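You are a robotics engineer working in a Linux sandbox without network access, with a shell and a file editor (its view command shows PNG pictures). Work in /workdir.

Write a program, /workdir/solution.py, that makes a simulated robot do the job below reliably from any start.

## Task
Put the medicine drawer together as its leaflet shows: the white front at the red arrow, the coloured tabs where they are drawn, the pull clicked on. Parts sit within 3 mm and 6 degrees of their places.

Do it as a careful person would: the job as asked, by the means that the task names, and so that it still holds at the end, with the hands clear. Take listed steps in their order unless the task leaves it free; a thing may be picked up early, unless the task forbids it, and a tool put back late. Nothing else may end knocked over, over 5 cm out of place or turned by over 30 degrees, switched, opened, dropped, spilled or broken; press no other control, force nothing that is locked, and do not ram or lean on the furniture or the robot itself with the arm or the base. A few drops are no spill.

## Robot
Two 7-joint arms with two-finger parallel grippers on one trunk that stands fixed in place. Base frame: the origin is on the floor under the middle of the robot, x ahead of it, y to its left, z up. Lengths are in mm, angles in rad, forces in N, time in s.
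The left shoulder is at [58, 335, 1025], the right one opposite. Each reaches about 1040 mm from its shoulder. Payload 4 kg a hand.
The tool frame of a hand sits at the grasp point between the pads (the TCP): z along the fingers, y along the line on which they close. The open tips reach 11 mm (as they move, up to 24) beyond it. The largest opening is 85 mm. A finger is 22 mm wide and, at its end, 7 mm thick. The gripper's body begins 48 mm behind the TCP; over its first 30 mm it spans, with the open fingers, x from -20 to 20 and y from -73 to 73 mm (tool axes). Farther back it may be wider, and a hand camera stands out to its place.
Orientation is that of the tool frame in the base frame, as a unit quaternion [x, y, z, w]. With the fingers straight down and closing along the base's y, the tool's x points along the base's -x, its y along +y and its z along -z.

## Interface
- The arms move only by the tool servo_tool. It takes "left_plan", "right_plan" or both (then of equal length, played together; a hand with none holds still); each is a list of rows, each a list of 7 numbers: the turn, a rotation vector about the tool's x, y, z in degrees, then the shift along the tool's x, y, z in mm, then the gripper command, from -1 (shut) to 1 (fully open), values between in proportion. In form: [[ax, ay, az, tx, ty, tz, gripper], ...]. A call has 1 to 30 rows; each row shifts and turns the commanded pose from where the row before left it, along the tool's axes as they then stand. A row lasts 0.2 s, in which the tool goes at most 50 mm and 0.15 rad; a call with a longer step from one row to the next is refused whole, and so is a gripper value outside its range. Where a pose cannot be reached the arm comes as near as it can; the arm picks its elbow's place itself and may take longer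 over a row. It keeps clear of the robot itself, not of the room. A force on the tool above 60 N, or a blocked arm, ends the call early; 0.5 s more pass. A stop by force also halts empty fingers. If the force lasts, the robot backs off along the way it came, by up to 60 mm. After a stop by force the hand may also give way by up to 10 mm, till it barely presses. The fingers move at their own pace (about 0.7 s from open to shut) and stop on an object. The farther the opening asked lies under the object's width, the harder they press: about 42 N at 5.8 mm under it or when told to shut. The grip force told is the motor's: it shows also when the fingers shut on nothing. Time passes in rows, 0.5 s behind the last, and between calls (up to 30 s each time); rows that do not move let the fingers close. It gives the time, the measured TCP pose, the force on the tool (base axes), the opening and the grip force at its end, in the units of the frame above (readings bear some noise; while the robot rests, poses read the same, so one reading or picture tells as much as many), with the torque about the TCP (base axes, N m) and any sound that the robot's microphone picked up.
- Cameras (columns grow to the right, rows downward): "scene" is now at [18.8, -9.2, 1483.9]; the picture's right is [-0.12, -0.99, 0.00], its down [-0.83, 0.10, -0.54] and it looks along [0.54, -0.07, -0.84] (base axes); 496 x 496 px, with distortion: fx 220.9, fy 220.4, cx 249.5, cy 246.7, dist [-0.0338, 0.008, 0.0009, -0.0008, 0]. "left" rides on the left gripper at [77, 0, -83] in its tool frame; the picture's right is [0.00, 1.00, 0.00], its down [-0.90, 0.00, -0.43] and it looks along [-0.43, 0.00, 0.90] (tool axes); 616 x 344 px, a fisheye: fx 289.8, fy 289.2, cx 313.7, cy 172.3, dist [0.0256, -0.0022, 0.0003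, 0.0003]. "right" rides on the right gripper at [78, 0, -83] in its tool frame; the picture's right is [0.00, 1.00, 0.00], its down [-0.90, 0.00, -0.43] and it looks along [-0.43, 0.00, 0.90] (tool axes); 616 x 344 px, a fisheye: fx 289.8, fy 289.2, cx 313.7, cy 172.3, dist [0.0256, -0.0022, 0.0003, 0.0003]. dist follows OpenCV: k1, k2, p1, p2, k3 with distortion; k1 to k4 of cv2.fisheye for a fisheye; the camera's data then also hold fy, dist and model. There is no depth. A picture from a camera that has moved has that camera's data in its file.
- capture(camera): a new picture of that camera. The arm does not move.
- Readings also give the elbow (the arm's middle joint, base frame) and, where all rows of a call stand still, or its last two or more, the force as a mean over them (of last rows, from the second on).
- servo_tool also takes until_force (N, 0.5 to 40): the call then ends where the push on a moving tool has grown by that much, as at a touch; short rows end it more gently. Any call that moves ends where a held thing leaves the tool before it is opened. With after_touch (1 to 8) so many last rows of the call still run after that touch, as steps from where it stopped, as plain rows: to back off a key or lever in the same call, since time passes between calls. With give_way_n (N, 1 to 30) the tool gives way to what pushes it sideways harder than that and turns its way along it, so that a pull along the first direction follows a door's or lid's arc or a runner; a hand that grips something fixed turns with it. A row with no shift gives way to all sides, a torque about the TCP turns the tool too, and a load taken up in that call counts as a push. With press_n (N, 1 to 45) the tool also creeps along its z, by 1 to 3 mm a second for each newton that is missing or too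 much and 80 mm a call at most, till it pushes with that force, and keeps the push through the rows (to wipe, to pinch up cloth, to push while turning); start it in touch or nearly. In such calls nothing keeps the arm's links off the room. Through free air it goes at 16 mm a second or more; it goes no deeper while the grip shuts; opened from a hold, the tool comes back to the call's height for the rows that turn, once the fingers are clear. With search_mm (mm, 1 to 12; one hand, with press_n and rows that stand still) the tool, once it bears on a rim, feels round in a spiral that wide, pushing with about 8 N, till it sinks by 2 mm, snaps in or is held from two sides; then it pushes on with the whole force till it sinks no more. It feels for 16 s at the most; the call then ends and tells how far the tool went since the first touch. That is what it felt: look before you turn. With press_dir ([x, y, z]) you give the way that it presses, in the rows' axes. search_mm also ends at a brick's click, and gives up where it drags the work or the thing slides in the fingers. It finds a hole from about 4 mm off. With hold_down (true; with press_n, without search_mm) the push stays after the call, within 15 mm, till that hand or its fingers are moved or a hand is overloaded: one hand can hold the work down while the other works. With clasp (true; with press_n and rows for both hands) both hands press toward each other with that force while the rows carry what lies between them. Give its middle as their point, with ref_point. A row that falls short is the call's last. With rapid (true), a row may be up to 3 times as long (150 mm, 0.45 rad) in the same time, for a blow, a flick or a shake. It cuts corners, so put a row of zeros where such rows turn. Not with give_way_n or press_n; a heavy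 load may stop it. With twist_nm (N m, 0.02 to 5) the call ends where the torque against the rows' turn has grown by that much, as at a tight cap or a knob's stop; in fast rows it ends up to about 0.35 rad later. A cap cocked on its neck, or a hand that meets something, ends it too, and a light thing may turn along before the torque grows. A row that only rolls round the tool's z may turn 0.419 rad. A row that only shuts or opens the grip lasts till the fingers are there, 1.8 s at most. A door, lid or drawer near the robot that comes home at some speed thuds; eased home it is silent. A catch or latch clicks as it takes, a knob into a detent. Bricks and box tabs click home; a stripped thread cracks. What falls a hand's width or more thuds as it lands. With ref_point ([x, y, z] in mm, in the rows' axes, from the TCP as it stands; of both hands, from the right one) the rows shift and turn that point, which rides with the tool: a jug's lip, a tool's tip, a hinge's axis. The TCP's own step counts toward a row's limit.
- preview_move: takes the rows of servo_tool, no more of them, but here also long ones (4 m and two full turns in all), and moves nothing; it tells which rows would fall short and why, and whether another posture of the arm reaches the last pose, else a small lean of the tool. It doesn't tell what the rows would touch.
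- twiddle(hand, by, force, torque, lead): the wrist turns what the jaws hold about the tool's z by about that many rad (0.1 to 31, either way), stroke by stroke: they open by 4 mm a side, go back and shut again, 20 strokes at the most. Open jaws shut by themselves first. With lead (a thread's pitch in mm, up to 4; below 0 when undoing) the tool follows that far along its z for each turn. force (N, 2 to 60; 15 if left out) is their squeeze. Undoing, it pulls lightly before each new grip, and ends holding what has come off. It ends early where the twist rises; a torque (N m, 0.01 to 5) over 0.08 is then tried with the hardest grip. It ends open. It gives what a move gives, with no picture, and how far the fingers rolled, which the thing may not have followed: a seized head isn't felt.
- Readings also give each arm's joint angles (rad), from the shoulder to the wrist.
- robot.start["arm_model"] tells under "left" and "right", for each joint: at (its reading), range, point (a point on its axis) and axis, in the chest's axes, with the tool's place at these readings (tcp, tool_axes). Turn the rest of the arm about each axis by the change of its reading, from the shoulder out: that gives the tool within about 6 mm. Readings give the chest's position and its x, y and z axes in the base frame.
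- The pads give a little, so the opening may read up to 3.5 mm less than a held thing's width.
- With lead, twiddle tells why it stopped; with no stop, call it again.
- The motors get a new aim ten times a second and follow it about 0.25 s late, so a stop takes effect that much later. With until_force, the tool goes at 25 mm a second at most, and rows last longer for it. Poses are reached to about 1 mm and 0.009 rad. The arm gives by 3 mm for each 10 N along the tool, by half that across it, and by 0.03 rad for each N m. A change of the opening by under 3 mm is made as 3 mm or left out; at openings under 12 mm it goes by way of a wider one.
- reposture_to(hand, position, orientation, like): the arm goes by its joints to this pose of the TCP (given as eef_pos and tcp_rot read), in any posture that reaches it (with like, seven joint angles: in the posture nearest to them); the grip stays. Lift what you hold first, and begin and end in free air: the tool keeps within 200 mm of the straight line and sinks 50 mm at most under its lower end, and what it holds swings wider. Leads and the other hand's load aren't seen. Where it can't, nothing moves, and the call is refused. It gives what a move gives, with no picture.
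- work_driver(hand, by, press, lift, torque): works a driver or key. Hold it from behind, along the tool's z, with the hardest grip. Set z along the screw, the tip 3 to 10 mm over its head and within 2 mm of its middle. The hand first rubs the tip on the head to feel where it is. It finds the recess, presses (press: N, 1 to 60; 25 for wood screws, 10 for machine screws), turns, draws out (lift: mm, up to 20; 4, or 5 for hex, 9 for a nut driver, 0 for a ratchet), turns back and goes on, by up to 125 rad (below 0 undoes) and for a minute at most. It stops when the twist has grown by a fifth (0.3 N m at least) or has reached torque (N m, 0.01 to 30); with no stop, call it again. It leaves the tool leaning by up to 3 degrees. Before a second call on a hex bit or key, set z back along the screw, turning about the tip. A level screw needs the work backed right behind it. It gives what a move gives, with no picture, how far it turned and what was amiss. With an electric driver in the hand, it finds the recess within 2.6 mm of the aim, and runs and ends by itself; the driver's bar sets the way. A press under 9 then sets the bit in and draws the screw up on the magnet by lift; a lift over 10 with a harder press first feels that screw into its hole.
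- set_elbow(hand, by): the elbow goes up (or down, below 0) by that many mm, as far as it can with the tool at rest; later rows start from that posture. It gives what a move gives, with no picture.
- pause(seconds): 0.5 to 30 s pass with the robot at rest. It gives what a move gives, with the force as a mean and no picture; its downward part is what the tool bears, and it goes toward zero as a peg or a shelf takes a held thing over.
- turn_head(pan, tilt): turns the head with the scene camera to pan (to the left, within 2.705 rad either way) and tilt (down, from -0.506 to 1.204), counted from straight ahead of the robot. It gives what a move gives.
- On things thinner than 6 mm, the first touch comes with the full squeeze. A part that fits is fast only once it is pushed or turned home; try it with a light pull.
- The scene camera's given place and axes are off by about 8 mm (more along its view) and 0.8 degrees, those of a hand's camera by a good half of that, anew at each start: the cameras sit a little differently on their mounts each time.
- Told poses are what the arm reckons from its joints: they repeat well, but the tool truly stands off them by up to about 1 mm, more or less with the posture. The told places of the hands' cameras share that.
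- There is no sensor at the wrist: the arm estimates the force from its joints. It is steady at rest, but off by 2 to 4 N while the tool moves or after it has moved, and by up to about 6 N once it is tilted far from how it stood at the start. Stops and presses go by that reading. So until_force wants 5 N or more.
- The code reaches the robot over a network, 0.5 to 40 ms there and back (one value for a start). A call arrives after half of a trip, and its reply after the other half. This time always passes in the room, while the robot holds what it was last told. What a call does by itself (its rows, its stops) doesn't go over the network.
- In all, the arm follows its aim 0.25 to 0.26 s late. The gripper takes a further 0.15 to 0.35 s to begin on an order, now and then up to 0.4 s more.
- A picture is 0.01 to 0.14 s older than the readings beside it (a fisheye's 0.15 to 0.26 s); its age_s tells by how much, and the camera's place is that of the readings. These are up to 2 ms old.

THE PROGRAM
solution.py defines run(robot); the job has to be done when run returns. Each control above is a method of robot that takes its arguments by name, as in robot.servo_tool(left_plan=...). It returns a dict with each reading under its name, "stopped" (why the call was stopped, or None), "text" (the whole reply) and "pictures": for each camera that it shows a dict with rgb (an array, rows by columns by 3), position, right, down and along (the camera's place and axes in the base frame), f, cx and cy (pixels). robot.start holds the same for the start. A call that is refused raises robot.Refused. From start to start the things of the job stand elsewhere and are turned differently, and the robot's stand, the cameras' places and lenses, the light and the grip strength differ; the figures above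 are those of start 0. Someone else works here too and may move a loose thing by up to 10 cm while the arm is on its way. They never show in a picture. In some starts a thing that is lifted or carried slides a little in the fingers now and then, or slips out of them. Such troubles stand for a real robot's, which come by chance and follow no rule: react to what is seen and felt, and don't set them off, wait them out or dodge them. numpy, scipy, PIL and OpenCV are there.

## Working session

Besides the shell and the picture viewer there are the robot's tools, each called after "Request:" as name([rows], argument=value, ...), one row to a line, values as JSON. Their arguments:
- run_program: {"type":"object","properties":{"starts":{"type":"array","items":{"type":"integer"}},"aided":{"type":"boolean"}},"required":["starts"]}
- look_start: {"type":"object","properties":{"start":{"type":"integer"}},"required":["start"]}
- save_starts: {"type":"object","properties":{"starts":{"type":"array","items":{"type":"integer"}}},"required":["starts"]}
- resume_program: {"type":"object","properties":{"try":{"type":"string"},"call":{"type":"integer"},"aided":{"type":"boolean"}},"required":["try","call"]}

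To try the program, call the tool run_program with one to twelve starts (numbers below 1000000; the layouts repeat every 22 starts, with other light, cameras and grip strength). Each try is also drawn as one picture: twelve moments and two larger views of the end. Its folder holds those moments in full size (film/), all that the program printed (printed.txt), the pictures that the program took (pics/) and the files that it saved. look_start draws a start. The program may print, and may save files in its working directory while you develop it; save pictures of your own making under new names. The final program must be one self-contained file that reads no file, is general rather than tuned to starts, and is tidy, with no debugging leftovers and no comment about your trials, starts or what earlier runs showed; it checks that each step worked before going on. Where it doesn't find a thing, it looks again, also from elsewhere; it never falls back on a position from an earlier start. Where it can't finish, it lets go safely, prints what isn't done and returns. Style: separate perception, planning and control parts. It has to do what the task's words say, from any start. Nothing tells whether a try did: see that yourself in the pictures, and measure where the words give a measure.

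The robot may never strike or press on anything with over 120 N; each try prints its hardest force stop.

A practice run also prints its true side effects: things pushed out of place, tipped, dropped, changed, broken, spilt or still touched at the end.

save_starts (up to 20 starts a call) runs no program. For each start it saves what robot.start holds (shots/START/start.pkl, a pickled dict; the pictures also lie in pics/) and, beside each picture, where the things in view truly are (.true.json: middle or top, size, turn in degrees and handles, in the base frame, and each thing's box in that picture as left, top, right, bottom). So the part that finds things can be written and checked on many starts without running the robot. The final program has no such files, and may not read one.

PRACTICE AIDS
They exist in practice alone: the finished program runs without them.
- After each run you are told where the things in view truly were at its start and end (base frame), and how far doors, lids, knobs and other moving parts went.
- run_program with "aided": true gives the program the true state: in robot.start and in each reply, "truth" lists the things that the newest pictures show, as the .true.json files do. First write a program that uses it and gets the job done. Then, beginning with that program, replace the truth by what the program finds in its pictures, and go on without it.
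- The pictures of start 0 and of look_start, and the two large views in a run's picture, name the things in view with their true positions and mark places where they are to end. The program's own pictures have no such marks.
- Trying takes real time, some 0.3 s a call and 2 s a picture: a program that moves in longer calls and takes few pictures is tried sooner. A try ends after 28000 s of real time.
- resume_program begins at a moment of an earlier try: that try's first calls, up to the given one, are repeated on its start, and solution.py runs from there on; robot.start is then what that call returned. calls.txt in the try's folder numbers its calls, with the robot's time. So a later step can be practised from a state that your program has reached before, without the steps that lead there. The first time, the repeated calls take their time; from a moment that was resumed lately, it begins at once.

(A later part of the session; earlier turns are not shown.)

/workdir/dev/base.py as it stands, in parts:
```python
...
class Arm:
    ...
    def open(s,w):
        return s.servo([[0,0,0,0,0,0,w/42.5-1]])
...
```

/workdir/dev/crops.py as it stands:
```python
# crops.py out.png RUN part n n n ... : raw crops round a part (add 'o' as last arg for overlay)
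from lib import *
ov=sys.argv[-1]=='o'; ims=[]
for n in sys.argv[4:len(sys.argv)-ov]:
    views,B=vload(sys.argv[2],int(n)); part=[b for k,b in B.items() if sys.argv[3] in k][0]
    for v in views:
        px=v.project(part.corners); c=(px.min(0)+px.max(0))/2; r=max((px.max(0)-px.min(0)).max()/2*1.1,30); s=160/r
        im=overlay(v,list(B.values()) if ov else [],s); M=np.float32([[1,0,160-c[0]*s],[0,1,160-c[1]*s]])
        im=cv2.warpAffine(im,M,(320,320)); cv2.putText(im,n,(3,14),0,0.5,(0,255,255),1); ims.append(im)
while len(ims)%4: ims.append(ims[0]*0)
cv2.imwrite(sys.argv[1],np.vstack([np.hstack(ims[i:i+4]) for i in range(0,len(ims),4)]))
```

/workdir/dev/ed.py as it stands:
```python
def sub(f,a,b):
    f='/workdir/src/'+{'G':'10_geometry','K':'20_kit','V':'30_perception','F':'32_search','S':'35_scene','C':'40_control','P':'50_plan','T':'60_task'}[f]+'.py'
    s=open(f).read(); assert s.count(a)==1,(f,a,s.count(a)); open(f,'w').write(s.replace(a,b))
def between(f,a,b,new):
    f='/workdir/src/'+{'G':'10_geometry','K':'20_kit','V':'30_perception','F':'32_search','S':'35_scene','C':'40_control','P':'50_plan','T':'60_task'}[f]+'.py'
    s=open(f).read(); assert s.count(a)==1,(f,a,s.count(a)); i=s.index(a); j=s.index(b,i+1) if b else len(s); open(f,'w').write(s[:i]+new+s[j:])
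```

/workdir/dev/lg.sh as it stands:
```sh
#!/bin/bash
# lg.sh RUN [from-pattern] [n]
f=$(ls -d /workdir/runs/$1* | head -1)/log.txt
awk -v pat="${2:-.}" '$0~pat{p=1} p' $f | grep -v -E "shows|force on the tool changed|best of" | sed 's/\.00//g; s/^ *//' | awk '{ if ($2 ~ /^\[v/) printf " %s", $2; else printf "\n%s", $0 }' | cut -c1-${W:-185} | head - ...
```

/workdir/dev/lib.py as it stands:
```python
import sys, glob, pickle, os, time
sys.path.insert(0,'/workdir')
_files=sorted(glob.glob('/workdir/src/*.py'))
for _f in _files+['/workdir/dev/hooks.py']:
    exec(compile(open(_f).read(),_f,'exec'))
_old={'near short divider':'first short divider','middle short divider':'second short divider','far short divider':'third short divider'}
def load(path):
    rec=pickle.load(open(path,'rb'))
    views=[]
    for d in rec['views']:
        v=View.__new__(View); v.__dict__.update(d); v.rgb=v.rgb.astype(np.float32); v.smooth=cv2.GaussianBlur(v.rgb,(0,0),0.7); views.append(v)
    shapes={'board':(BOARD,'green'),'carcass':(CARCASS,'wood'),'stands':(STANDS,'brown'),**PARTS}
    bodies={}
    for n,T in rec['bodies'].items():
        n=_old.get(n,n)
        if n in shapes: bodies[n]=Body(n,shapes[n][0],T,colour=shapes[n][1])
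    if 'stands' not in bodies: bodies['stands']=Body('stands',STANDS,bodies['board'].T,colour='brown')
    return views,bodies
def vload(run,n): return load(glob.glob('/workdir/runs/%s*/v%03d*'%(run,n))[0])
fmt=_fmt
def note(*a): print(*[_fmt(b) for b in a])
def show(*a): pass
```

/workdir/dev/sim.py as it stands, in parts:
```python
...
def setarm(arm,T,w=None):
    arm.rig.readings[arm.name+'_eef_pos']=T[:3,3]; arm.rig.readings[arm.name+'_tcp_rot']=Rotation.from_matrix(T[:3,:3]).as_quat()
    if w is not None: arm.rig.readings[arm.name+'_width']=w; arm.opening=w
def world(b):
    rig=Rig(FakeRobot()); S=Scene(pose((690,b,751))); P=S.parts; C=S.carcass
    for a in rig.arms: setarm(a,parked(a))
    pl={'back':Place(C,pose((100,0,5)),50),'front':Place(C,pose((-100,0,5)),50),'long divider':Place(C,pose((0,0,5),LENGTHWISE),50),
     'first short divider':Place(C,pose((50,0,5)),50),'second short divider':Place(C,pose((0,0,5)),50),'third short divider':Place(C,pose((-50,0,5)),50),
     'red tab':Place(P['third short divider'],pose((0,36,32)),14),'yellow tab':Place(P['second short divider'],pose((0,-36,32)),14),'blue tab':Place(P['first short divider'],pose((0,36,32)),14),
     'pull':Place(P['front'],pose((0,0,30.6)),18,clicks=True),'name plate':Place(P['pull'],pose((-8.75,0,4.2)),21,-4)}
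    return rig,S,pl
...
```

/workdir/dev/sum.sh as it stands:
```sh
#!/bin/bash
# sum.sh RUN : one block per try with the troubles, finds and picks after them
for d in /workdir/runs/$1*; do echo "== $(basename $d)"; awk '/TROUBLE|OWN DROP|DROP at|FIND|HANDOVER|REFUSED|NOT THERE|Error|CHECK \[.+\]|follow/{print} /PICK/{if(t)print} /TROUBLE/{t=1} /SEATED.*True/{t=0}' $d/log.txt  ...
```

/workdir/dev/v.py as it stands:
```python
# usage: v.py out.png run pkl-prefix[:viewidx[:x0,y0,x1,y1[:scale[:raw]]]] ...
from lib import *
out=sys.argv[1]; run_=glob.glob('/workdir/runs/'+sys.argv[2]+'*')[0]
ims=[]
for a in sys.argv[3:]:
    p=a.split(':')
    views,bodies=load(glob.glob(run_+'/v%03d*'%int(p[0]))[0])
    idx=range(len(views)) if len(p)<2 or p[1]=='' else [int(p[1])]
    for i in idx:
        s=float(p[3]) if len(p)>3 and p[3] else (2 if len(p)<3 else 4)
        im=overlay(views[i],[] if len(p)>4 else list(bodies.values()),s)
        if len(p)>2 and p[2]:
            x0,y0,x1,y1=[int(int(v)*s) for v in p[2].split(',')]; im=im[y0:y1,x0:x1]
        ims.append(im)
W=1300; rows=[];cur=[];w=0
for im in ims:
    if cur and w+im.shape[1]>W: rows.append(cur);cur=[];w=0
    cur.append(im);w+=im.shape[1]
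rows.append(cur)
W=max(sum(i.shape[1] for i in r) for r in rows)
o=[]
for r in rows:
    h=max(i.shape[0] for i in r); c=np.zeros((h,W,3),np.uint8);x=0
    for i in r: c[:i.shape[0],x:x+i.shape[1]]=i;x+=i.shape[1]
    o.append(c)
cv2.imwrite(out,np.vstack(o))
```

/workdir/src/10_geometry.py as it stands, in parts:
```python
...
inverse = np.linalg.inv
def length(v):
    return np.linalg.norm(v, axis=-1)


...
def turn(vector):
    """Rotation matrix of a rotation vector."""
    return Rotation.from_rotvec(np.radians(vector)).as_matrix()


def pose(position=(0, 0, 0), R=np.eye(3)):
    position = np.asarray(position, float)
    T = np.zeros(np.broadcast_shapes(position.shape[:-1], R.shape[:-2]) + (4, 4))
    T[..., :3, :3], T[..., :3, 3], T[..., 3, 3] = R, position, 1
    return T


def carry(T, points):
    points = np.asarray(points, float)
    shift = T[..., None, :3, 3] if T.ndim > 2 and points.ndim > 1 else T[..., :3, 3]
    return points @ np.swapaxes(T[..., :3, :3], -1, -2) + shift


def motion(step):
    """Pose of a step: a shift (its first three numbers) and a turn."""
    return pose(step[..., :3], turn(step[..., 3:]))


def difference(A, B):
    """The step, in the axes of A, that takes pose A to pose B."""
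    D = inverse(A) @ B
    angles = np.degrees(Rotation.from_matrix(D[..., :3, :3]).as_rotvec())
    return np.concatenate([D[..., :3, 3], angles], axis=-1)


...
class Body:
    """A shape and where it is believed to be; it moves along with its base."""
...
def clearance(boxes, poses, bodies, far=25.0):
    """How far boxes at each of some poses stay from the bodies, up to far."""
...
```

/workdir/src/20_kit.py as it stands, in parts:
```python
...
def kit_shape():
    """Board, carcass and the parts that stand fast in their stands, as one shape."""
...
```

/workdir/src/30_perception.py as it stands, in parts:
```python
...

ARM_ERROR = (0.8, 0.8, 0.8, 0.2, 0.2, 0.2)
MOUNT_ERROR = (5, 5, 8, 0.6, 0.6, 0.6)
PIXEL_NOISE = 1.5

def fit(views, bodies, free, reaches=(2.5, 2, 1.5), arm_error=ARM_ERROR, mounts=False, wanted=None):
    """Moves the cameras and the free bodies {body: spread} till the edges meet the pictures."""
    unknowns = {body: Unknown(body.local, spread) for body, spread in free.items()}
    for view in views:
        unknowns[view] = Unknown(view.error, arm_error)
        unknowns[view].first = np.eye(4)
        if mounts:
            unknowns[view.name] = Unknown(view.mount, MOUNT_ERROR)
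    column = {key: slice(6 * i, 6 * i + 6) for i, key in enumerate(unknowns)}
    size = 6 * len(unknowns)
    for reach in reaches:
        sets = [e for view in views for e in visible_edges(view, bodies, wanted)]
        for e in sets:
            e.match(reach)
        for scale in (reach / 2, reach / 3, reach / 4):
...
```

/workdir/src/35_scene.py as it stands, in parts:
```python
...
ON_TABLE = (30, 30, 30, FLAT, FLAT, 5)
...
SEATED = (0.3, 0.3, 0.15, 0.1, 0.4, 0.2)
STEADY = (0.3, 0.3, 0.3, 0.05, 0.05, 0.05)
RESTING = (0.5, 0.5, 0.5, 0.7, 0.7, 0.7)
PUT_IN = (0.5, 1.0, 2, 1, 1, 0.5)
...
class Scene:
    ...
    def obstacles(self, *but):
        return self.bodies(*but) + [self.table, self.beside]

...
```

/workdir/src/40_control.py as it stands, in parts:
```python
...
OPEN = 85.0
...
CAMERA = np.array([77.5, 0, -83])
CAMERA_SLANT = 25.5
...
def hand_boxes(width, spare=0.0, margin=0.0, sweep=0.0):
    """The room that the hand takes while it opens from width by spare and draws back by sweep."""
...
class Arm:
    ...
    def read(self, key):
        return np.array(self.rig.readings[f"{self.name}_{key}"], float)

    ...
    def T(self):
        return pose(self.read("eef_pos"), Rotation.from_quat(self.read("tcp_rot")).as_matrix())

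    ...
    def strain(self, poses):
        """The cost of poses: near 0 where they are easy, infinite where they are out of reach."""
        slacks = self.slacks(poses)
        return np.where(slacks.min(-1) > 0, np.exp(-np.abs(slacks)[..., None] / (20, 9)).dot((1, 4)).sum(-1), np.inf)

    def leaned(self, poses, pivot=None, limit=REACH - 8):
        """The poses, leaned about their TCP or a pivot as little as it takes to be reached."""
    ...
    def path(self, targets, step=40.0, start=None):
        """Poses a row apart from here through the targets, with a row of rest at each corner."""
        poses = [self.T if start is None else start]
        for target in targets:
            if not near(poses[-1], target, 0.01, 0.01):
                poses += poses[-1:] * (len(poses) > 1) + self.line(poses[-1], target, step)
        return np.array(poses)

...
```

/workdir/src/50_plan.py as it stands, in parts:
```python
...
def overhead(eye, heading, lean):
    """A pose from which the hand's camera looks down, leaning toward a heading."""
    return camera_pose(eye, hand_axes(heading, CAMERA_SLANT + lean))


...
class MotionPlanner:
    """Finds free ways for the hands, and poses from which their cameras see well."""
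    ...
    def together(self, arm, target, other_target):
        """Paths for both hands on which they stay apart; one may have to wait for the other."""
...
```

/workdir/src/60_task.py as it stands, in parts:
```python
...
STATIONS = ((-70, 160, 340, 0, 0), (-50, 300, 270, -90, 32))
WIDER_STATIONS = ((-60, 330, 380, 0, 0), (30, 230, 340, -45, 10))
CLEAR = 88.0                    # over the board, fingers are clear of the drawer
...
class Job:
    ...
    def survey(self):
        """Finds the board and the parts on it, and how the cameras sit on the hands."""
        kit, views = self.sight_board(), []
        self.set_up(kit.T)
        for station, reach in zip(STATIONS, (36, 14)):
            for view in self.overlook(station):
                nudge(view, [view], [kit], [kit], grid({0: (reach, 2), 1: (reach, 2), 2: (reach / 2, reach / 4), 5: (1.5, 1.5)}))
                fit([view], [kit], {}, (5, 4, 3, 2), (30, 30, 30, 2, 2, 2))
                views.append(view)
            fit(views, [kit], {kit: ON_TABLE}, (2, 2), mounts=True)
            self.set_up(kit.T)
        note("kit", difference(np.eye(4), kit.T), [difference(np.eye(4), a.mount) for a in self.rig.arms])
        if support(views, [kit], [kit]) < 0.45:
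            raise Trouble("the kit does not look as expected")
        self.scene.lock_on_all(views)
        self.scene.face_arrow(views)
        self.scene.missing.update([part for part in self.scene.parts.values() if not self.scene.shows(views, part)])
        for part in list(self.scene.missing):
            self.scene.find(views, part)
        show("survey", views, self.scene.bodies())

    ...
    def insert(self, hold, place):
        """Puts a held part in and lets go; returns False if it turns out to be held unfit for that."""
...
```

```bash
cd /workdir; cat > /tmp/a5.py <<'EOF'
import sys; sys.path.insert(0,'/workdir/dev')
from sim import *
import lib; lib.note=lambda *a:0
for d in sorted(glob.glob('/workdir/runs/029*'))+['/workdir/runs/024_start6','/workdir/runs/024_start3','/workdir/runs/024_start1','/workdir/runs/025_start28']:
    run=os.path.basename(d)
    sv,B=vload(run,1)
    cl=sorted(glob.glob(d+'/v*_close.pkl'))[:1]
    kit=Body('kit',kit_shape(),B['board'].T)
    groups=[(sv,[kit])]
    # own joint fit: separate scenes share mounts and level
    mounts={v.name:v.mount.copy() for v in sv}
    for v in sv: v.mount=mounts[v.name]
    z0=kit.T[2,3]
    fit(sv,[kit],{kit:ON_TABLE},(2,2,2,2),mounts=True); z1=kit.T[2,3]
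    cv,C=load(cl[0])
    for v in cv: v.mount=mounts[v.name]
    base=Body('b',None,kit.T); 
    bodies=[Body(n,C[n].shape,inverse(C['board'].T)@C[n].T,base) for n in C if n in('board','stands','carcass')]
    out=[]
    for _ in range(2):
        fit(sv+cv,bodies,{base:ON_TABLE},(3,2,2),mounts=True); out.append(base.T[2,3])
    print(run,fmt([z0,z1,*out]),[v.name[0] for v in cv],fmt([difference(np.eye(4),m)[:3] for m in mounts.values()]),fmt([length(v.error[:3,3]) for v in sv+cv]))
EOF
python3 /tmp/a5.py
```

```text
029_start0 [750.23 749.57 750.91 750.95] ['l', 'r', 'r'] [[-5.33 0.82 2.62] [-3.26 8.03 -2.79]] [0.35 0.35 0.25 0.59 0.17 0.51 0.45]
029_start1 [750.03 749.54 751.09 751.13] ['l', 'l', 'l'] [[-0.90 2.69 5.35] [-1.25 -0.71 -3.82]] [0.43 0.30 0.15 0.30 0.42 0.20 0.20]
029_start2 [749.50 749.21 751.84 751.88] ['l', 'r', 'l'] [[2.02 -2.72 -1.39] [-0.27 2.99 0.81]] [0.70 0.60 0.18 0.63 0.71 0.79 0.13]
029_start3 [748.82 749.38 751.39 751.42] ['r', 'l', 'r'] [[-3.29 -2.22 -8.50] [-0.72 4.03 -9.93]] [0.81 0.12 0.12 0.39 0.58 0.92 0.30]
029_start4 [750.88 750.46 751.23 751.23] ['l', 'r', 'l'] [[3.78 -0.15 11.16] [-1.71 3.71 -10.08]] [0.46 0.35 0.09 0.64 0.52 0.97 0.17]
029_start5 [751.32 751.08 751.77 751.78] ['l', 'l', 'l'] [[-2.31 4.85 2.43] [-0.21 0.58 -4.54]] [0.24 0.42 0.28 0.41 0.51 0.37 0.31]
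029_start6 [748.12 748.77 751.30 751.33] ['l', 'r', 'l'] [[3.68 -0.95 -9.01] [2.06 -0.73 -8.83]] [0.68 1.03 0.34 0.20 0.59 1.01 0.27]
029_start7 [751.67 751.23 751.79 751.80] ['l', 'r', 'l'] [[0.14 1.28 2.89] [2.89 2.54 -0.58]] [0.24 0.25 0.19 0.67 0.16 0.85 0.12]
024_start6 [749.05 749.86 751.65 751.69] ['l', 'r', 'l'] [[4.08 -0.75 -9.34] [2.36 -0.41 -9.39]] [0.36 0.77 0.08 0.32 0.35 0.60 0.10]
024_start3 [748.47 749.02 750.76 750.78] ['l', 'r', 'l'] [[-3.17 -2.07 -8.26] [-0.67 3.76 -8.77]] [0.69 0.55 0.29 0.64 0.34 1.14 0.57]
024_start1 [751.66 751.78 752.42 752.70] ['l', 'r', 'l'] [[-0.98 -5.57 -0.48] [0.63 -1.63 2.50]] [1.33 1.43 0.71 1.19 1.68 2.44 0.76]
025_start28 [750.35 749.95 751.55 751.59] ['l', 'l', 'l'] [[2.18 0.85 -7.06] [5.12 1.29 8.75]] [0.36 0.51 0.39 0.51 0.42 0.26 0.19]
```

```bash
cd /workdir; cat > /tmp/a6.py <<'EOF'
import sys; sys.path.insert(0,'/workdir/dev')
from sim import *
W=[world(b) for b in (20,70,-30,-80)]
def poses(rig,S,st):
    x,y,h,hd,le=st
    return [arm.leaned(overhead(carry(S.board.T,(x,arm.side*y,h)),arm.side*hd,le)) for arm in rig.arms]
for hd in (-150,-135,-120,-60,-30,0,30,60,75,90):
  out=[]
  for le in (25,32,40):
    for h in (190,230):
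      for ax,ay in ((-40,200),(-70,200),(-40,160),(0,200)):
        d=(h-10)*np.tan(np.radians(le)); st=(round(ax-d*np.cos(np.radians(hd))),round(ay-d*np.sin(np.radians(hd))),h,hd,le)
        worst=0; apart=1e9; room=1e9
        for rig,S,pl in W:
            P=poses(rig,S,st); worst=max(worst,*[float(a.strain(T)) for a,T in zip(rig.arms,P)])
            apart=min(apart,MotionPlanner(S,{}).apart(rig.left,P[0][None],P[1][None])[0]); room=min(room,*[clearance(hand_boxes(OPEN),T,S.obstacles(),60.)[0] for T in P])
        if worst<4 and apart>25 and room>25: out.append((round(worst,1),st,round(apart),round(room)))
  print(hd,sorted(out,key=lambda o:o[0]-o[1][4]/8+o[1][2]/60)[:3])
EOF
python3 /tmp/a6.py
```

```text
-150 [(0.7, (120, 252, 230, -150, 40), 311, 37), (0.8, (120, 292, 230, -150, 40), 370, 38), (0.9, (90, 292, 230, -150, 40), 370, 48)]
-135 [(0.6, (91, 331, 230, -135, 40), 447, 51), (0.6, (91, 291, 230, -135, 40), 388, 45), (1.0, (61, 331, 230, -135, 40), 451, 50)]
-120 [(1.1, (36, 331, 190, -120, 40), 464, 26), (0.5, (92, 360, 230, -120, 40), 512, 46), (1.0, (52, 360, 230, -120, 40), 516, 58)]
-60 [(1.3, (-92, 360, 230, -60, 40), 481, 40), (0.7, (-69, 319, 230, -60, 32), 423, 43), (1.2, (-109, 319, 230, -60, 32), 423, 35)]
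-30 []
0 []
30 []
60 []
75 []
90 []
```

```bash
cd /workdir; cat >> /tmp/a6.py <<'EOF'
print('----')
cands=[]
for hd in range(-150,91,30):
  for le in (-50,-40,-30,30,40,48):
    best=None
    for h in (190,230,270):
      for ax,ay in ((-40,200),(-70,200),(-40,160),(0,200),(-40,240),(-80,240)):
        d=(h-10)*np.tan(np.radians(le)); st=(round(ax-d*np.cos(np.radians(hd))),round(ay-d*np.sin(np.radians(hd))),h,hd,le)
        worst=0; apart=1e9; room=1e9
        for rig,S,pl in W:
            P=poses(rig,S,st); worst=max(worst,*[float(a.strain(T)) for a,T in zip(rig.arms,P)])
            if worst>3: break
            apart=min(apart,MotionPlanner(S,{}).apart(rig.left,P[0][None],P[1][None])[0]); room=min(room,*[clearance(hand_boxes(OPEN),T,S.obstacles(),60.)[0] for T in P])
        if worst<3 and apart>30 and room>30 and (best is None or worst+h/60<best[0]): best=(worst+h/60,st,round(worst,1),round(apart),round(room))
    if best: cands.append(best[1:])
rig,S,pl=W[0]
def sigma(sts):
    H=np.diag(1/np.square(np.r_[MOUNT_ERROR,MOUNT_ERROR,ON_TABLE]))
    for st in sts:
        for k,T in enumerate(poses(rig,S,st)):
            C=T@pose(CAMERA,turn(-CAMERA_SLANT*Y)); J=np.zeros((6,18)); J[:,6*k:6*k+6]=np.eye(6)
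            for i in range(6): J[:,12+i]=difference(C,S.board.T@motion(0.01*np.eye(6)[i])@inverse(S.board.T)@C)/0.01
            H+=J.T@np.diag(1/np.square(ARM_ERROR))@J
    return np.sqrt(np.diag(inverse(H)))[[0,1,2,12,13,14]]
print(sigma(STATIONS))
r=sorted(((sigma(STATIONS+(a[0],))[5],a) for a in cands)); [print(x) for x in r[:5]]
r=sorted(((sigma(STATIONS+(a[0],b[0]))[5],a,b) for a,b in itertools.combinations(cands,2))); [print(x) for x in r[:6]]
EOF
sed -i 's/^for hd in (-150,-135.*/for hd in ():/' /tmp/a6.py; python3 /tmp/a6.py
```

```text
----
[0.99 0.85 1.79 0.74 0.57 1.84]
(0.5904107748893362, ((-80, 455, 190, 90, -50), 0.0, 600, 60))
(0.6175901180550408, ((107, 386, 190, 60, -50), 0.4, 448, 46))
(0.651528966895521, ((-226, 133, 190, -150, -50), 0.2, 88, 60))
(0.6642618299128977, ((-40, 391, 190, 90, -40), 0.0, 501, 52))
(0.6645392005806856, ((-80, 89, 190, -90, -40), 0.0, 85, 46))
(0.47135605383457474, ((-144, 450, 270, -60, 48), 1.3, 623, 60), ((-80, 455, 190, 90, -50), 0.0, 600, 60))
(0.47166504895867734, ((0, 444, 230, -90, 48), 2.7, 709, 59), ((-80, 455, 190, 90, -50), 0.0, 600, 60))
(0.48669506121919276, ((-144, 450, 270, -60, 48), 1.3, 623, 60), ((107, 386, 190, 60, -50), 0.4, 448, 46))
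(0.4881141045886064, ((-226, 133, 190, -150, -50), 0.2, 88, 60), ((0, 444, 230, -90, 48), 2.7, 709, 59))
(0.4935393407507631, ((82, 372, 230, -120, 48), 0.7, 557, 57), ((-80, 455, 190, 90, -50), 0.0, 600, 60))
(0.49372098105689877, ((0, 444, 230, -90, 48), 2.7, 709, 59), ((107, 386, 190, 60, -50), 0.4, 448, 46))
```

```bash
cd /workdir/dev && cat > /tmp/e6.py <<'EOF'
import sys; sys.path.insert(0,'/workdir/dev')
from ed import *
sub('V','''ARM_ERROR = (0.8, 0.8, 0.8, 0.2, 0.2, 0.2)
''','''ARM_ERROR = (0.8, 0.8, 0.8, 0.2, 0.2, 0.2)
STEADY = (0.3, 0.3, 0.3, 0.05, 0.05, 0.05)      # for a view that has been set right already
''')
sub('V','''        unknowns[view].first = np.eye(4)
''','''        if arm_error is not STEADY:
            unknowns[view].first = np.eye(4)
''')
sub('S','''STEADY = (0.3, 0.3, 0.3, 0.05, 0.05, 0.05)
''','')
sub('T','''WIDER_STATIONS =''','''LOW_STATION = (-70, 110, 210, -90, -42)
WIDER_STATIONS =''')
sub('T','zip(STATIONS, (36, 14))','zip((*STATIONS, LOW_STATION), (36, 14, 10))')
EOF
python3 /tmp/e6.py; cat > /tmp/a7.py <<'EOF'
exec(open('/tmp/a6.py').read().split("for hd in ()")[0])
for rig,S,pl in W:
    M=MotionPlanner(S,{})
    for st in (*STATIONS,LOW_STATION):
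        P=poses(rig,S,st); paths=M.together(rig.left,*P)
        print(st,[round(float(a.strain(T)),1) for a,T in zip(rig.arms,P)],M.apart(rig.left,P[0][None],P[1][None]),[clearance(hand_boxes(OPEN),T,S.obstacles(),90.)[0].round() for T in P],len(paths[rig.left]))
        for a,T in zip(rig.arms,P): setarm(a,T)
EOF
python3 /tmp/a7.py | awk 'NR%3==0'; cd /workdir;  W=150 dev/sum.sh 029_start1; W=150 dev/sum.sh 029_start2
```

```text
(-70, 110, 210, -90, -42) [0.0, 0.0] [109.96] [69.0, 90.0] 14
(-70, 110, 210, -90, -42) [0.0, 0.1] [109.96] [69.0, 90.0] 14
(-70, 110, 210, -90, -42) [0.0, 0.0] [109.96] [69.0, 90.0] 14
(-70, 110, 210, -90, -42) [0.1, 0.0] [109.96] [69.0, 90.0] 14
== 029_start1
49 OWN DROP back [667 221 897]
60 FIND back 3490 0.77 0.97 -0.35 [-28 171 1.27 -0.34 19 0.69]
80 FIND back 1207 0.80 0.96 -3.41 [-12 172 48 177 1.18 -30]
80 PICK back r w8.0 tip[0 -55 40] z[0 0.50 -0.87] x[0 0.90 0.50] 22 skew 15
98 HANDOVER r w8.0 tip[0 -55 40] z[0 0.50 -0.87] x[0 0.90 0.50] l w8.0 tip[0 38 40] z[0 -0.71 -0.71] x[0 -0.70 0.70] [-40 190 80]
141 OWN DROP front [561 218 892]
151 FIND front 5673 0.32 0.91 -2.38 [-138 197 13 -112 -5.09 132]
174 FIND front 1458 0.33 0.89 -0.83 [-141 203 13 -138 -1.36 110]
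174 PICK front l w70 tip[-0 50 35] z[-0.97 0.26 0] x[-0.30 -1 0] 22 skew 0
194 TROUBLE the fingers did not get hold of the front
203 FIND front 5216 0.15 0.87 1.10 [-149 205 1.99 -0.13 -8.17 1.63]
203 FIND front 3295 0.19 0.86 -0.07 [180 -25 17 -156 5.05 55]
236 FIND front 250 0.25 0.89 -32 [165 -10 27 -176 0.14 23]
236 FIND front 13 0.25 0.88 -3.83 [163 -74 39 178 -1.03 -22]
277 FIND front 265 0.11 0.95 -2.53 [192 -44 -3.78 141 3.27 -110]
277 FIND front 7 0.21 0.94 -0.09 [152 -9.95 9.20 8.61 11 1.91]
313 FIND front 100 0.07 0.91 -15 [196 -0.94 -8.53 126 17 -107]
313 TROUBLE the front is not to be found
328 FIND front 4866 0.18 0.88 0.96 [-148 202 5.37 -33 -3.67 176]
351 FIND front 1282 0.45 0.87 -0.56 [-141 205 9.31 -137 -1.64 116]
351 PICK front l w70 tip[-0 -66 35] z[-0.97 0.26 0] x[-0.30 -1 0] 22 skew 0
369 HANDOVER l w70 tip[-1 -66 35] z[-0.97 0.26 0] x[-0.30 -1 0] r w8.0 tip[0 1 30] z[0 0.26 -0.97] x[0 1 0.30] [-40 190 115]
378 HANDOVER l w70 tip[-5 -53 34] z[-0.96 0.28 0] x[-0.30 -1 0] r w8.0 tip[0 18 30] z[0 0.26 -0.97] x[0 1 0.30] [10 190 115]
416 DROP at [[622 85 896] [419 22 1022]]
416 TROUBLE the part slipped out of the fingers
430 FIND front 7099 0.87 0.94 -0.70 [-60 121 1.55 23 25 -83]
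454 FIND front 2676 0.80 0.96 -0.28 [-60 122 1.85 23 25 -83]
454 PICK front r w8.0 tip[0 -72 57] z[0 -0 -1] x[0 1 -0] 22 skew 0
474 DROP at [[562 87 912] [470 430 1028]]
474 TROUBLE the part slipped out of the fingers
484 FIND front 5538 0.80 0.95 -0.70 [-104 117 1.84 25 31 -75]
508 FIND front 2758 0.71 0.97 -0.16 [-104 118 2.34 25 31 -75]
508 PICK front r w8.0 tip[0 -32 45] z[0 -0 -1] x[0 1 -0] 22 skew 0
531 DROP at [[582 18 904] [464 191 992]]
531 TROUBLE the part slipped out of the fingers
543 FIND front 5034 0.89 0.95 -0.16 [-87 35 9.50 48 80 -48]
564 FIND front 3405 0.84 0.96 -0.15 [-87 36 9.73 48 80 -48]
564 PICK front l w52 tip[4 -8 26] z[1 0 0] x[0 1 0] 7 skew 0
585 HANDOVER l w52 tip[3 -8 27] z[1 -0 0] x[0 1 -0] r w8.0 tip[0 -38 53] z[0 0.50 -0.87] x[0 0.90 0.50] [-40 190 115]
653 TROUBLE the first short divider is no longer where it was
663 FIND first short divider 4045 0.54 0.79 -1.49 [176 -19 -4.29 -143 -0.33 107]
683 FIND first short divider 768 0.18 0.84 -2.30 [128 -6.18 -21 100 -5.76 148]
683 FIND first short divider 174 0.25 0.81 -2.12 [157 -32 39 -1.86 -172 3.75]
718 FIND first short divider 1050 0.26 0.84 -1.59 [157 -47 37 178 -1.18 -12]
718 PICK first short divider l w4.0 tip[0 -55 43] z[0 0.26 -0.97] x[0 1 0.30] 22 skew 45
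731 TROUBLE the first short divider is no longer where it was
740 FIND first short divider 3897 0.68 0.78 1.97 [165 -16 45 0.34 -159 -0.16]
760 FIND first short divider 850 0.38 0.81 -4 [146 -4.29 -16 27 -0.82 177]
773 TROUBLE the first short divider is no longer where it was
785 FIND first short divider 3971 0.02 0.76 0.58 [155 -15 -8.53 -23 -1.82 -177]
785 FIND first short divider 2725 0.82 0.88 -0.20 [-10 206 0.92 5.13 0.81 -179]
813 FIND first short divider 1682 0.91 0.96 -0.11 [-10 205 0.97 5.01 -0.16 -179]
813 PICK first short divider l w4.0 tip[0 -33 29] z[0 -0.50 -0.87] x[0 -0.90 0.50] 22 skew 0
== 029_start2
51 OWN DROP back [668 221 896]
62 FIND back 2102 0.76 0.81 0.23 [-48 209 54 -176 4.33 -0.21]
84 FIND back 1575 0.79 0.96 2.82 [-47 209 2.83 0.01 0.11 -2.99]
84 PICK back l w8.0 tip[0 38 40] z[0 -0.71 -0.71] x[0 -0.70 0.70] 22 skew 0
162 OWN DROP long divider [673 -115 887]
171 FIND long divider 2399 0.84 0.92 -0.11 [-11 -134 0.50 0.30 0.30 -90]
193 FIND long divider 1148 0.87 0.92 0.13 [-12 -134 0.55 0.23 -0.18 89]
193 PICK long divider l w4.0 tip[0 -16 24] z[0 -0.26 -0.97] x[0 -1 0.30] 22 skew 0
242 OWN DROP first short divider [700 120 891]
253 FIND first short divider 6483 0.96 0.94 -0.52 [3.97 171 1.56 -103 -0.50 -146]
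272 FIND first short divider 2634 0.80 0.93 -0.75 [3.79 172 3.41 -0.70 72 0.47]
272 PICK first short divider l w46 tip[5 -56 22] z[0.99 0 -0.14] x[0 1 0] 12 skew 0
294 TROUBLE the fingers did not get hold of the first short divider
303 FIND first short divider 6544 0.99 0.93 -0.50 [0.22 169 1.73 -106 0.30 -145]
321 FIND first short divider 2760 0.79 0.90 -0.62 [-0.50 169 3.86 -0.17 73 -0.07]
321 PICK first short divider l w46 tip[5 -56 22] z[0.99 0 -0.14] x[0 -1 0] 12 skew 0
340 TROUBLE the fingers did not get hold of the first short divider
349 FIND first short divider 6480 0.99 0.94 -0.48 [0.53 169 2.36 1.45 73 -0.66]
368 FIND first short divider 2785 0.81 0.91 -0.30 [0.27 170 4.16 1.12 73 -1.13]
368 PICK first short divider l w45 tip[7 -64 21] z[0.96 0 -0.28] x[0 1 0] 22 skew 0
391 HANDOVER l w45 tip[6 -65 21] z[0.96 -0.01 -0.27] x[0 1 0] r w4.0 tip[0 27 40] z[0 0.50 -0.87] x[0 0.90 0.50] [-40 190 80]
438 TROUBLE the second short divider is no longer where it was
448 FIND second short divider 3486 0.72 0.93 -0.57 [49 205 0.08 -10 0.51 -179]
467 FIND second short divider 583 0.83 0.88 -0.70 [48 204 3.93 -0.26 6.15 -0.16]
467 PICK second short divider l w4.0 tip[0 -33 29] z[0 -0.50 -0.87] x[0 -0.90 0.50] 22 skew 0
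579 OWN DROP yellow tab [739 -185 885]
590 FIND yellow tab 379 0.85 0.93 0.24 [49 -201 8.63 -0.53 -0.85 -0.27]
613 FIND yellow tab 191 0.80 0.96 0.38 [49 -201 9.64 -0.78 0.06 0.24]
613 PICK yellow tab r w10 tip[0 2 13] z[0 0.50 -0.87] x[0 0.90 0.50] 22 skew 0
755 DROP at [[670 -249 826]]
755 TROUBLE the part slipped out of the fingers
766 FIND name plate 285 0.62 0.78 -0.15 [-20 -267 7.25 -2.65 3.27 -0.40]
787 FIND name plate 100 0.92 0.91 0.29 [-20 -268 38 -0.43 179 -0.17]
787 PICK name plate r w2.0 tip[0 -13 16] z[0 -0.50 0.87] x[0 -0.90 -0.50] 22 skew 0
811 HANDOVER r w2.0 tip[-0 -13 16] z[-0.01 -0.49 0.87] x[0 -0.90 -0.50] l w2.0 tip[0 -0 33] z[0 -0.26 -0.97] x[0 -1 0.30] [-40 -190 150]
816 OWN DROP name plate [646 -195 890]
828 FIND name plate 404 0.75 0.67 0.29 [-47 -237 36 -177 25 5.57]
848 FIND name plate 365 0.92 0.94 1.54 [-48 -235 37 -24 -178 -0.50]
848 PICK name plate l w2.0 tip[0 -9 10] z[0 -0.71 0.71] x[0 -0.70 -0.70] 22 skew 0
867 HANDOVER l w2.0 tip[-1 -9 10] z[-0.01 -0.70 0.71] x[0 -0.70 -0.70] r w2.0 tip[0 0 30] z[0 -0 -1] x[0 1 -0] [-40 -190 115]
```

```bash
cd /workdir; W=170 dev/lg.sh 029_start1 " 378.. " 62 | grep -v -E "notches|checkpoint|rest|plans"; grep -E "lettering|_close|_search" runs/029_start2/log.txt | tail -8; cd dev;  ls ../runs/029_start1/*close* | xargs -n1 basename | tr '\n' ' '
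```

```text
378.2 in fingers [0.50 0.15 0.18 0.25 0.20 0.10 0.14 0.19 0.49 0.22 0.12 0.17 0.24 0.45 0.27 0.17 0.15 0.39 0.40 0.35 0.49 0.36 0.36 0.50 0.16]
378.2 measure [0.24 0.43] [3.10 -13.27 1.09 0.45 -0.18 0.89] base [0.84 0.66] [v024_held]
378.2 HANDOVER l w70.0 tip[-5 -53 34] z[-0.96 0.28 0] x[-0.30 -1 0] r w8.0 tip[0 18 30] z[0 0.26 -0.97] x[0 1 0.30] [10 190 115]
392.0 in fingers [0.36 0.12 0.15 0.28 0.17 0.09 0.13 0.19 0.36 0.27 0.13 0.18 0.20 0.33 0.21 0.11 0.28 0.33 0.32 0.20 0.36 0.25 0.15 0.32 0.20]
392.0 measure [0.26 0.47] [-1.06 0.42 0.11 0.19 0.20 0.06] base [0.81 0.59] [v025_held]
405.2 reached [0.74 0.30 0.20 -0.29 0 -0.13] [-1.20 -0.60 1.10]
407.6 gripped 9.90 8 [0.90 -3.80 0.60] [-0.70 -1.14 -1.11 -0.73 -0.32 0.06]
416.8     > servo_tool heard: thud | stopped in row 30 (right hand): the held thing left the tool; the commanded pose is now the measured one
416.8 DROP at [[622.20 85.10 896.10] [419.40 22.30 1022.90]]
416.8 TROUBLE the part slipped out of the fingers
430.8 FIND front 7099 0.87 0.94 -0.70 [-60.11 121.81 1.55 23.84 25.97 -83.02]
454.7 FIND front 2676 0.80 0.96 -0.28 [-60.12 122.19 1.85 23.80 25.75 -83.12]
454.7 PICK front r w8.0 tip[0 -72 57] z[0 -0 -1] x[0 1 -0] 22 skew 0 [v028_pick]
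470.5 reached [-0.33 0.02 0.08 -0.13 -0.21 0.01] [-0.80 -1 1.30]
472.0 gripped 7.90 8 [-0.50 -1 1.10] [-0.16 -0 -0.73 0.22 0.08 0.16]
473.4 lifted 7.90
474.6     > servo_tool stopped in row 4 (right hand): the held thing left the tool; the commanded pose is now the measured one
474.6 DROP at [[562.80 87.10 912.20] [470.30 430.30 1028.50]]
474.6 TROUBLE the part slipped out of the fingers
484.2 FIND front 5538 0.80 0.95 -0.70 [-104.47 117.77 1.84 25.62 31.29 -75.33]
508.3 FIND front 2758 0.71 0.97 -0.16 [-104.17 118.73 2.34 25.81 31.50 -75.49]
508.3 PICK front r w8.0 tip[0 -32 45] z[0 -0 -1] x[0 1 -0] 22 skew 0 [v031_pick]
524.1 reached [-0.33 0.25 -0.24 0.42 0.03 0.30] [-1.40 -0.10 1.50]
526.7 gripped 7.90 8 [-1.90 -0.80 1.80] [-0.18 0.03 -0.07 0.15 0.29 -0.27]
528.1 lifted 7.90
531.6     > servo_tool stopped in row 13 (right hand): the held thing left the tool; the commanded pose is now the measured one
531.6 DROP at [[582.10 18 904.40] [464.10 191 992.50]]
531.6 TROUBLE the part slipped out of the fingers
543.3 FIND front 5034 0.89 0.95 -0.16 [-87.31 35.53 9.50 48.67 80.61 -48.50]
564.6 FIND front 3405 0.84 0.96 -0.15 [-87.07 36.01 9.73 48.87 80.64 -48.33]
564.6 PICK front l w52.0 tip[4 -8 26] z[1 0 0] x[0 1 0] 7 skew 0 [v034_pick]
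581.4 reached [-0.63 -0.03 -0.01 0.08 0.14 -0.05] [0.40 -0.40 0.40]
584.3 gripped 52.10 52 [0.90 -2.30 4.60] [0.39 0.61 -1.51 -0.11 -0.03 -0.05]
585.6 lifted 52.10
585.6 HANDOVER l w52.0 tip[3 -8 27] z[1 -0 0] x[0 1 -0] r w8.0 tip[0 -38 53] z[0 0.50 -0.87] x[0 0.90 0.50] [-40 190 115]
589.9 in fingers [0.86]
589.9 measure [0.96 0.80] [1.55 2.64 0.62 0.11 -0.16 -0.47] base [0.75 0.70] [v035_held]
593.9 reached [0.06 -0.43 -0.17 0.08 -0.07 0.07] [-0.40 -0.40 -0.10]
 766.5   [v068_search]
 766.5 lettering -2.96
 787.8   [v069_close]
 787.8 lettering 2.49
 828.5   [v071_search]
 828.5 lettering 2.40
 848.2   [v072_close]
 848.2 lettering 15.64
v005_close.pkl v013_close.pkl v016_close.pkl v018_close.pkl v020_close.pkl v022_close.pkl v027_close.pkl v030_close.pkl v033_close.pkl v045_close.pkl v047_close.pkl v050_close.pkl v053_close.pkl 
```

```bash
cd /workdir/dev; python3 crops.py /tmp/a.png 029_start1 front 23 24 25 28 31 o; python3 crops.py /tmp/b.png 029_start2 plate 69 72; python3 v.py /tmp/c.png 029_start1 45:0::1.05:r 45:1::1.05:r 44:0::1.05:r 13:0::1.05:r
```

```text
(no output)
```

View /tmp/a.png

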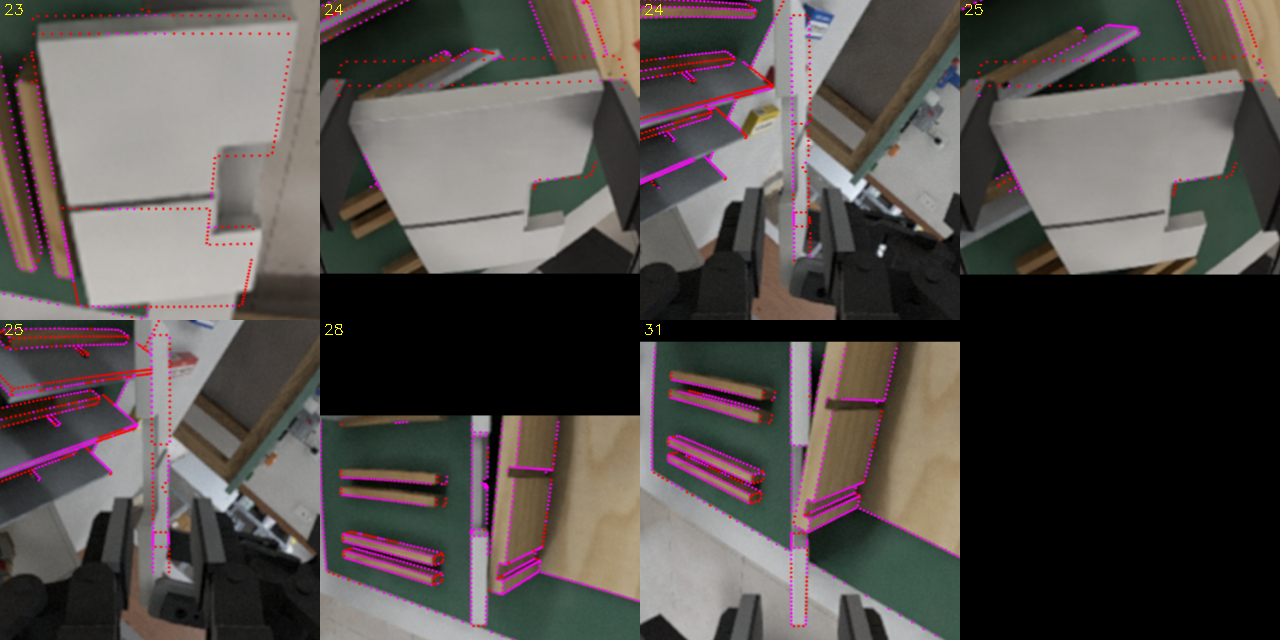

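View /tmp/c.png

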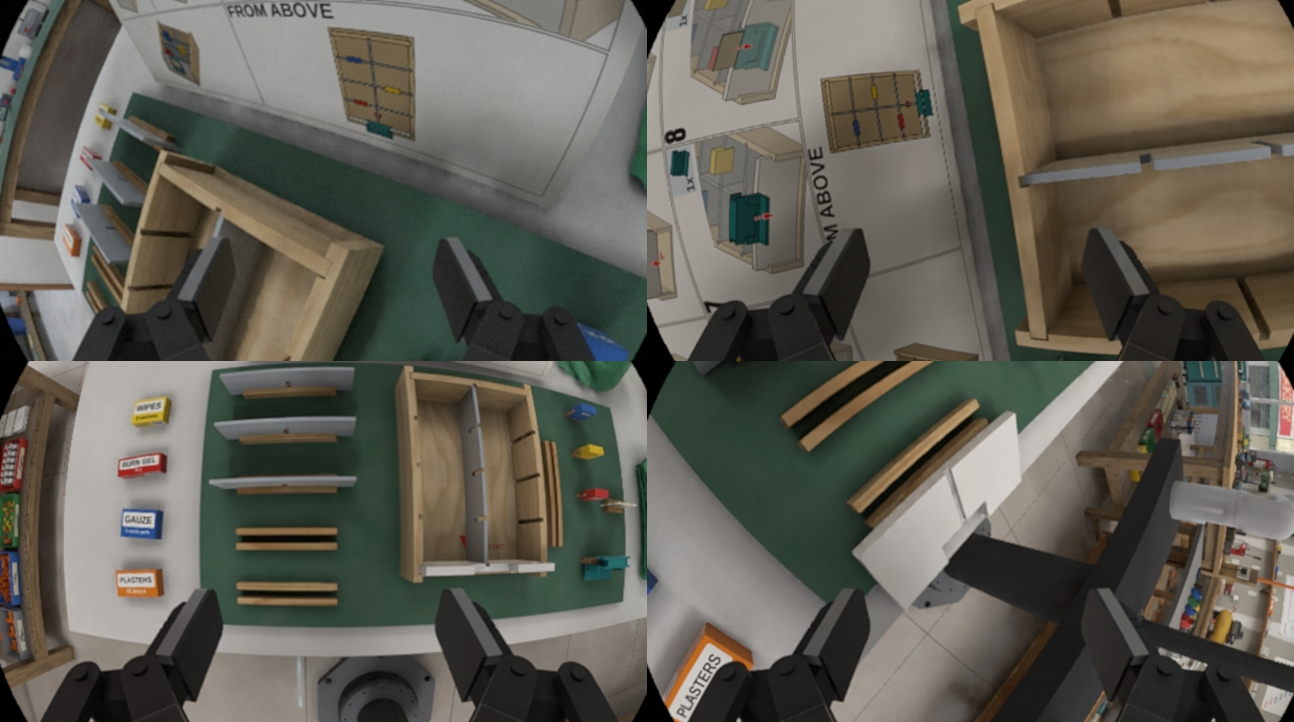

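```bash
cd /workdir; for s in 0 3 4 6; do grep -E "PICK|DROP|HANDOVER|gripped|held thing" runs/029_start$s/log.txt | awk '/DROP at/{print a; print b; print c; print $0; print ""} {a=b;b=c;c=$0}' | sed 's/\.00//g' | cut -c1-150; done
```

```text
 152.6 PICK long divider l w4.0 tip[0 10 31] z[0 -0.26 -0.97] x[0 -1 0.30] 22 skew 45
 170.8 gripped 9.50 4 [0.10 0.50 12.10] [-0.58 7.72 -8.39 -1.79 0.41 1.89]
 173.8     > servo_tool stopped in row 5 (left hand): the held thing left the tool; the commanded pose is now the measured one
 173.8 DROP at [[672.60 3.60 930.50] [544.90 -332.90 976.20]]

 143.7 PICK long divider r w4.0 tip[0 -88 6] z[0 0 1] x[0 1 -0] 7 skew 15
 168.0 gripped 4.70 4 [0 1.40 6.70] [-0.19 0.62 -0.55 -0.07 -0.06 0.29]
 169.7     > servo_tool stopped in row 1 (right hand): the held thing left the tool; the commanded pose is now the measured one
 169.7 DROP at [[770.60 -128.10 800.40]]

 372.9 PICK second short divider l w4.0 tip[0 -33 29] z[0 -0.50 -0.87] x[0 -0.90 0.50] 22 skew 0
 382.8 gripped 3.90 4 [3.40 1.70 1.10] [-0.24 -0.26 -0.67 -0.08 0.18 0.24]
 385.9     > servo_tool stopped in row 4 (left hand): the held thing left the tool; the commanded pose is now the measured one
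 385.9 DROP at [[736.90 194.80 889.50] [484.30 -354.20 1018.90]]

 475.4 PICK red tab r w10.8 tip[0 2 22] z[0 0.26 -0.97] x[0 1 0.30] 22 skew 0
 486.1 gripped 10.60 10.80 [-0.10 -0.50 0] [0.37 0.65 -0.23 0.32 -0.05 0.25]
 490.0     > servo_tool stopped in row 8 (right hand): the held thing left the tool; the commanded pose is now the measured one
 490.0 DROP at [[648.50 5.30 887.10] [588.60 240.30 895.40]]

 303.4 PICK third short divider l w4.0 tip[0 -33 29] z[0 -0.50 -0.87] x[0 -0.90 0.50] 22 skew 1.73
 315.3 gripped 4.20 4 [3.80 1 0.50] [0.02 -0.60 0.92 0.30 -0.08 -0.05]
 319.8     > servo_tool stopped in row 10 (left hand): the held thing left the tool; the commanded pose is now the measured one
 319.8 DROP at [[645.40 -42.90 888.60] [487.40 -252.10 1000.30]]

 504.0 PICK third short divider l w4.0 tip[0 -25 43] z[0 -0.50 -0.87] x[0 -0.90 0.50] 22 skew 45
 520.7 gripped 5.30 4 [0.30 1.40 7.60] [1.16 1.88 -5.32 -0.53 0.02 -0.10]
 522.0     > servo_tool stopped in row 1 (left hand): the held thing left the tool; the commanded pose is now the measured one
 522.0 DROP at [[694.80 128.80 810.20]]
```

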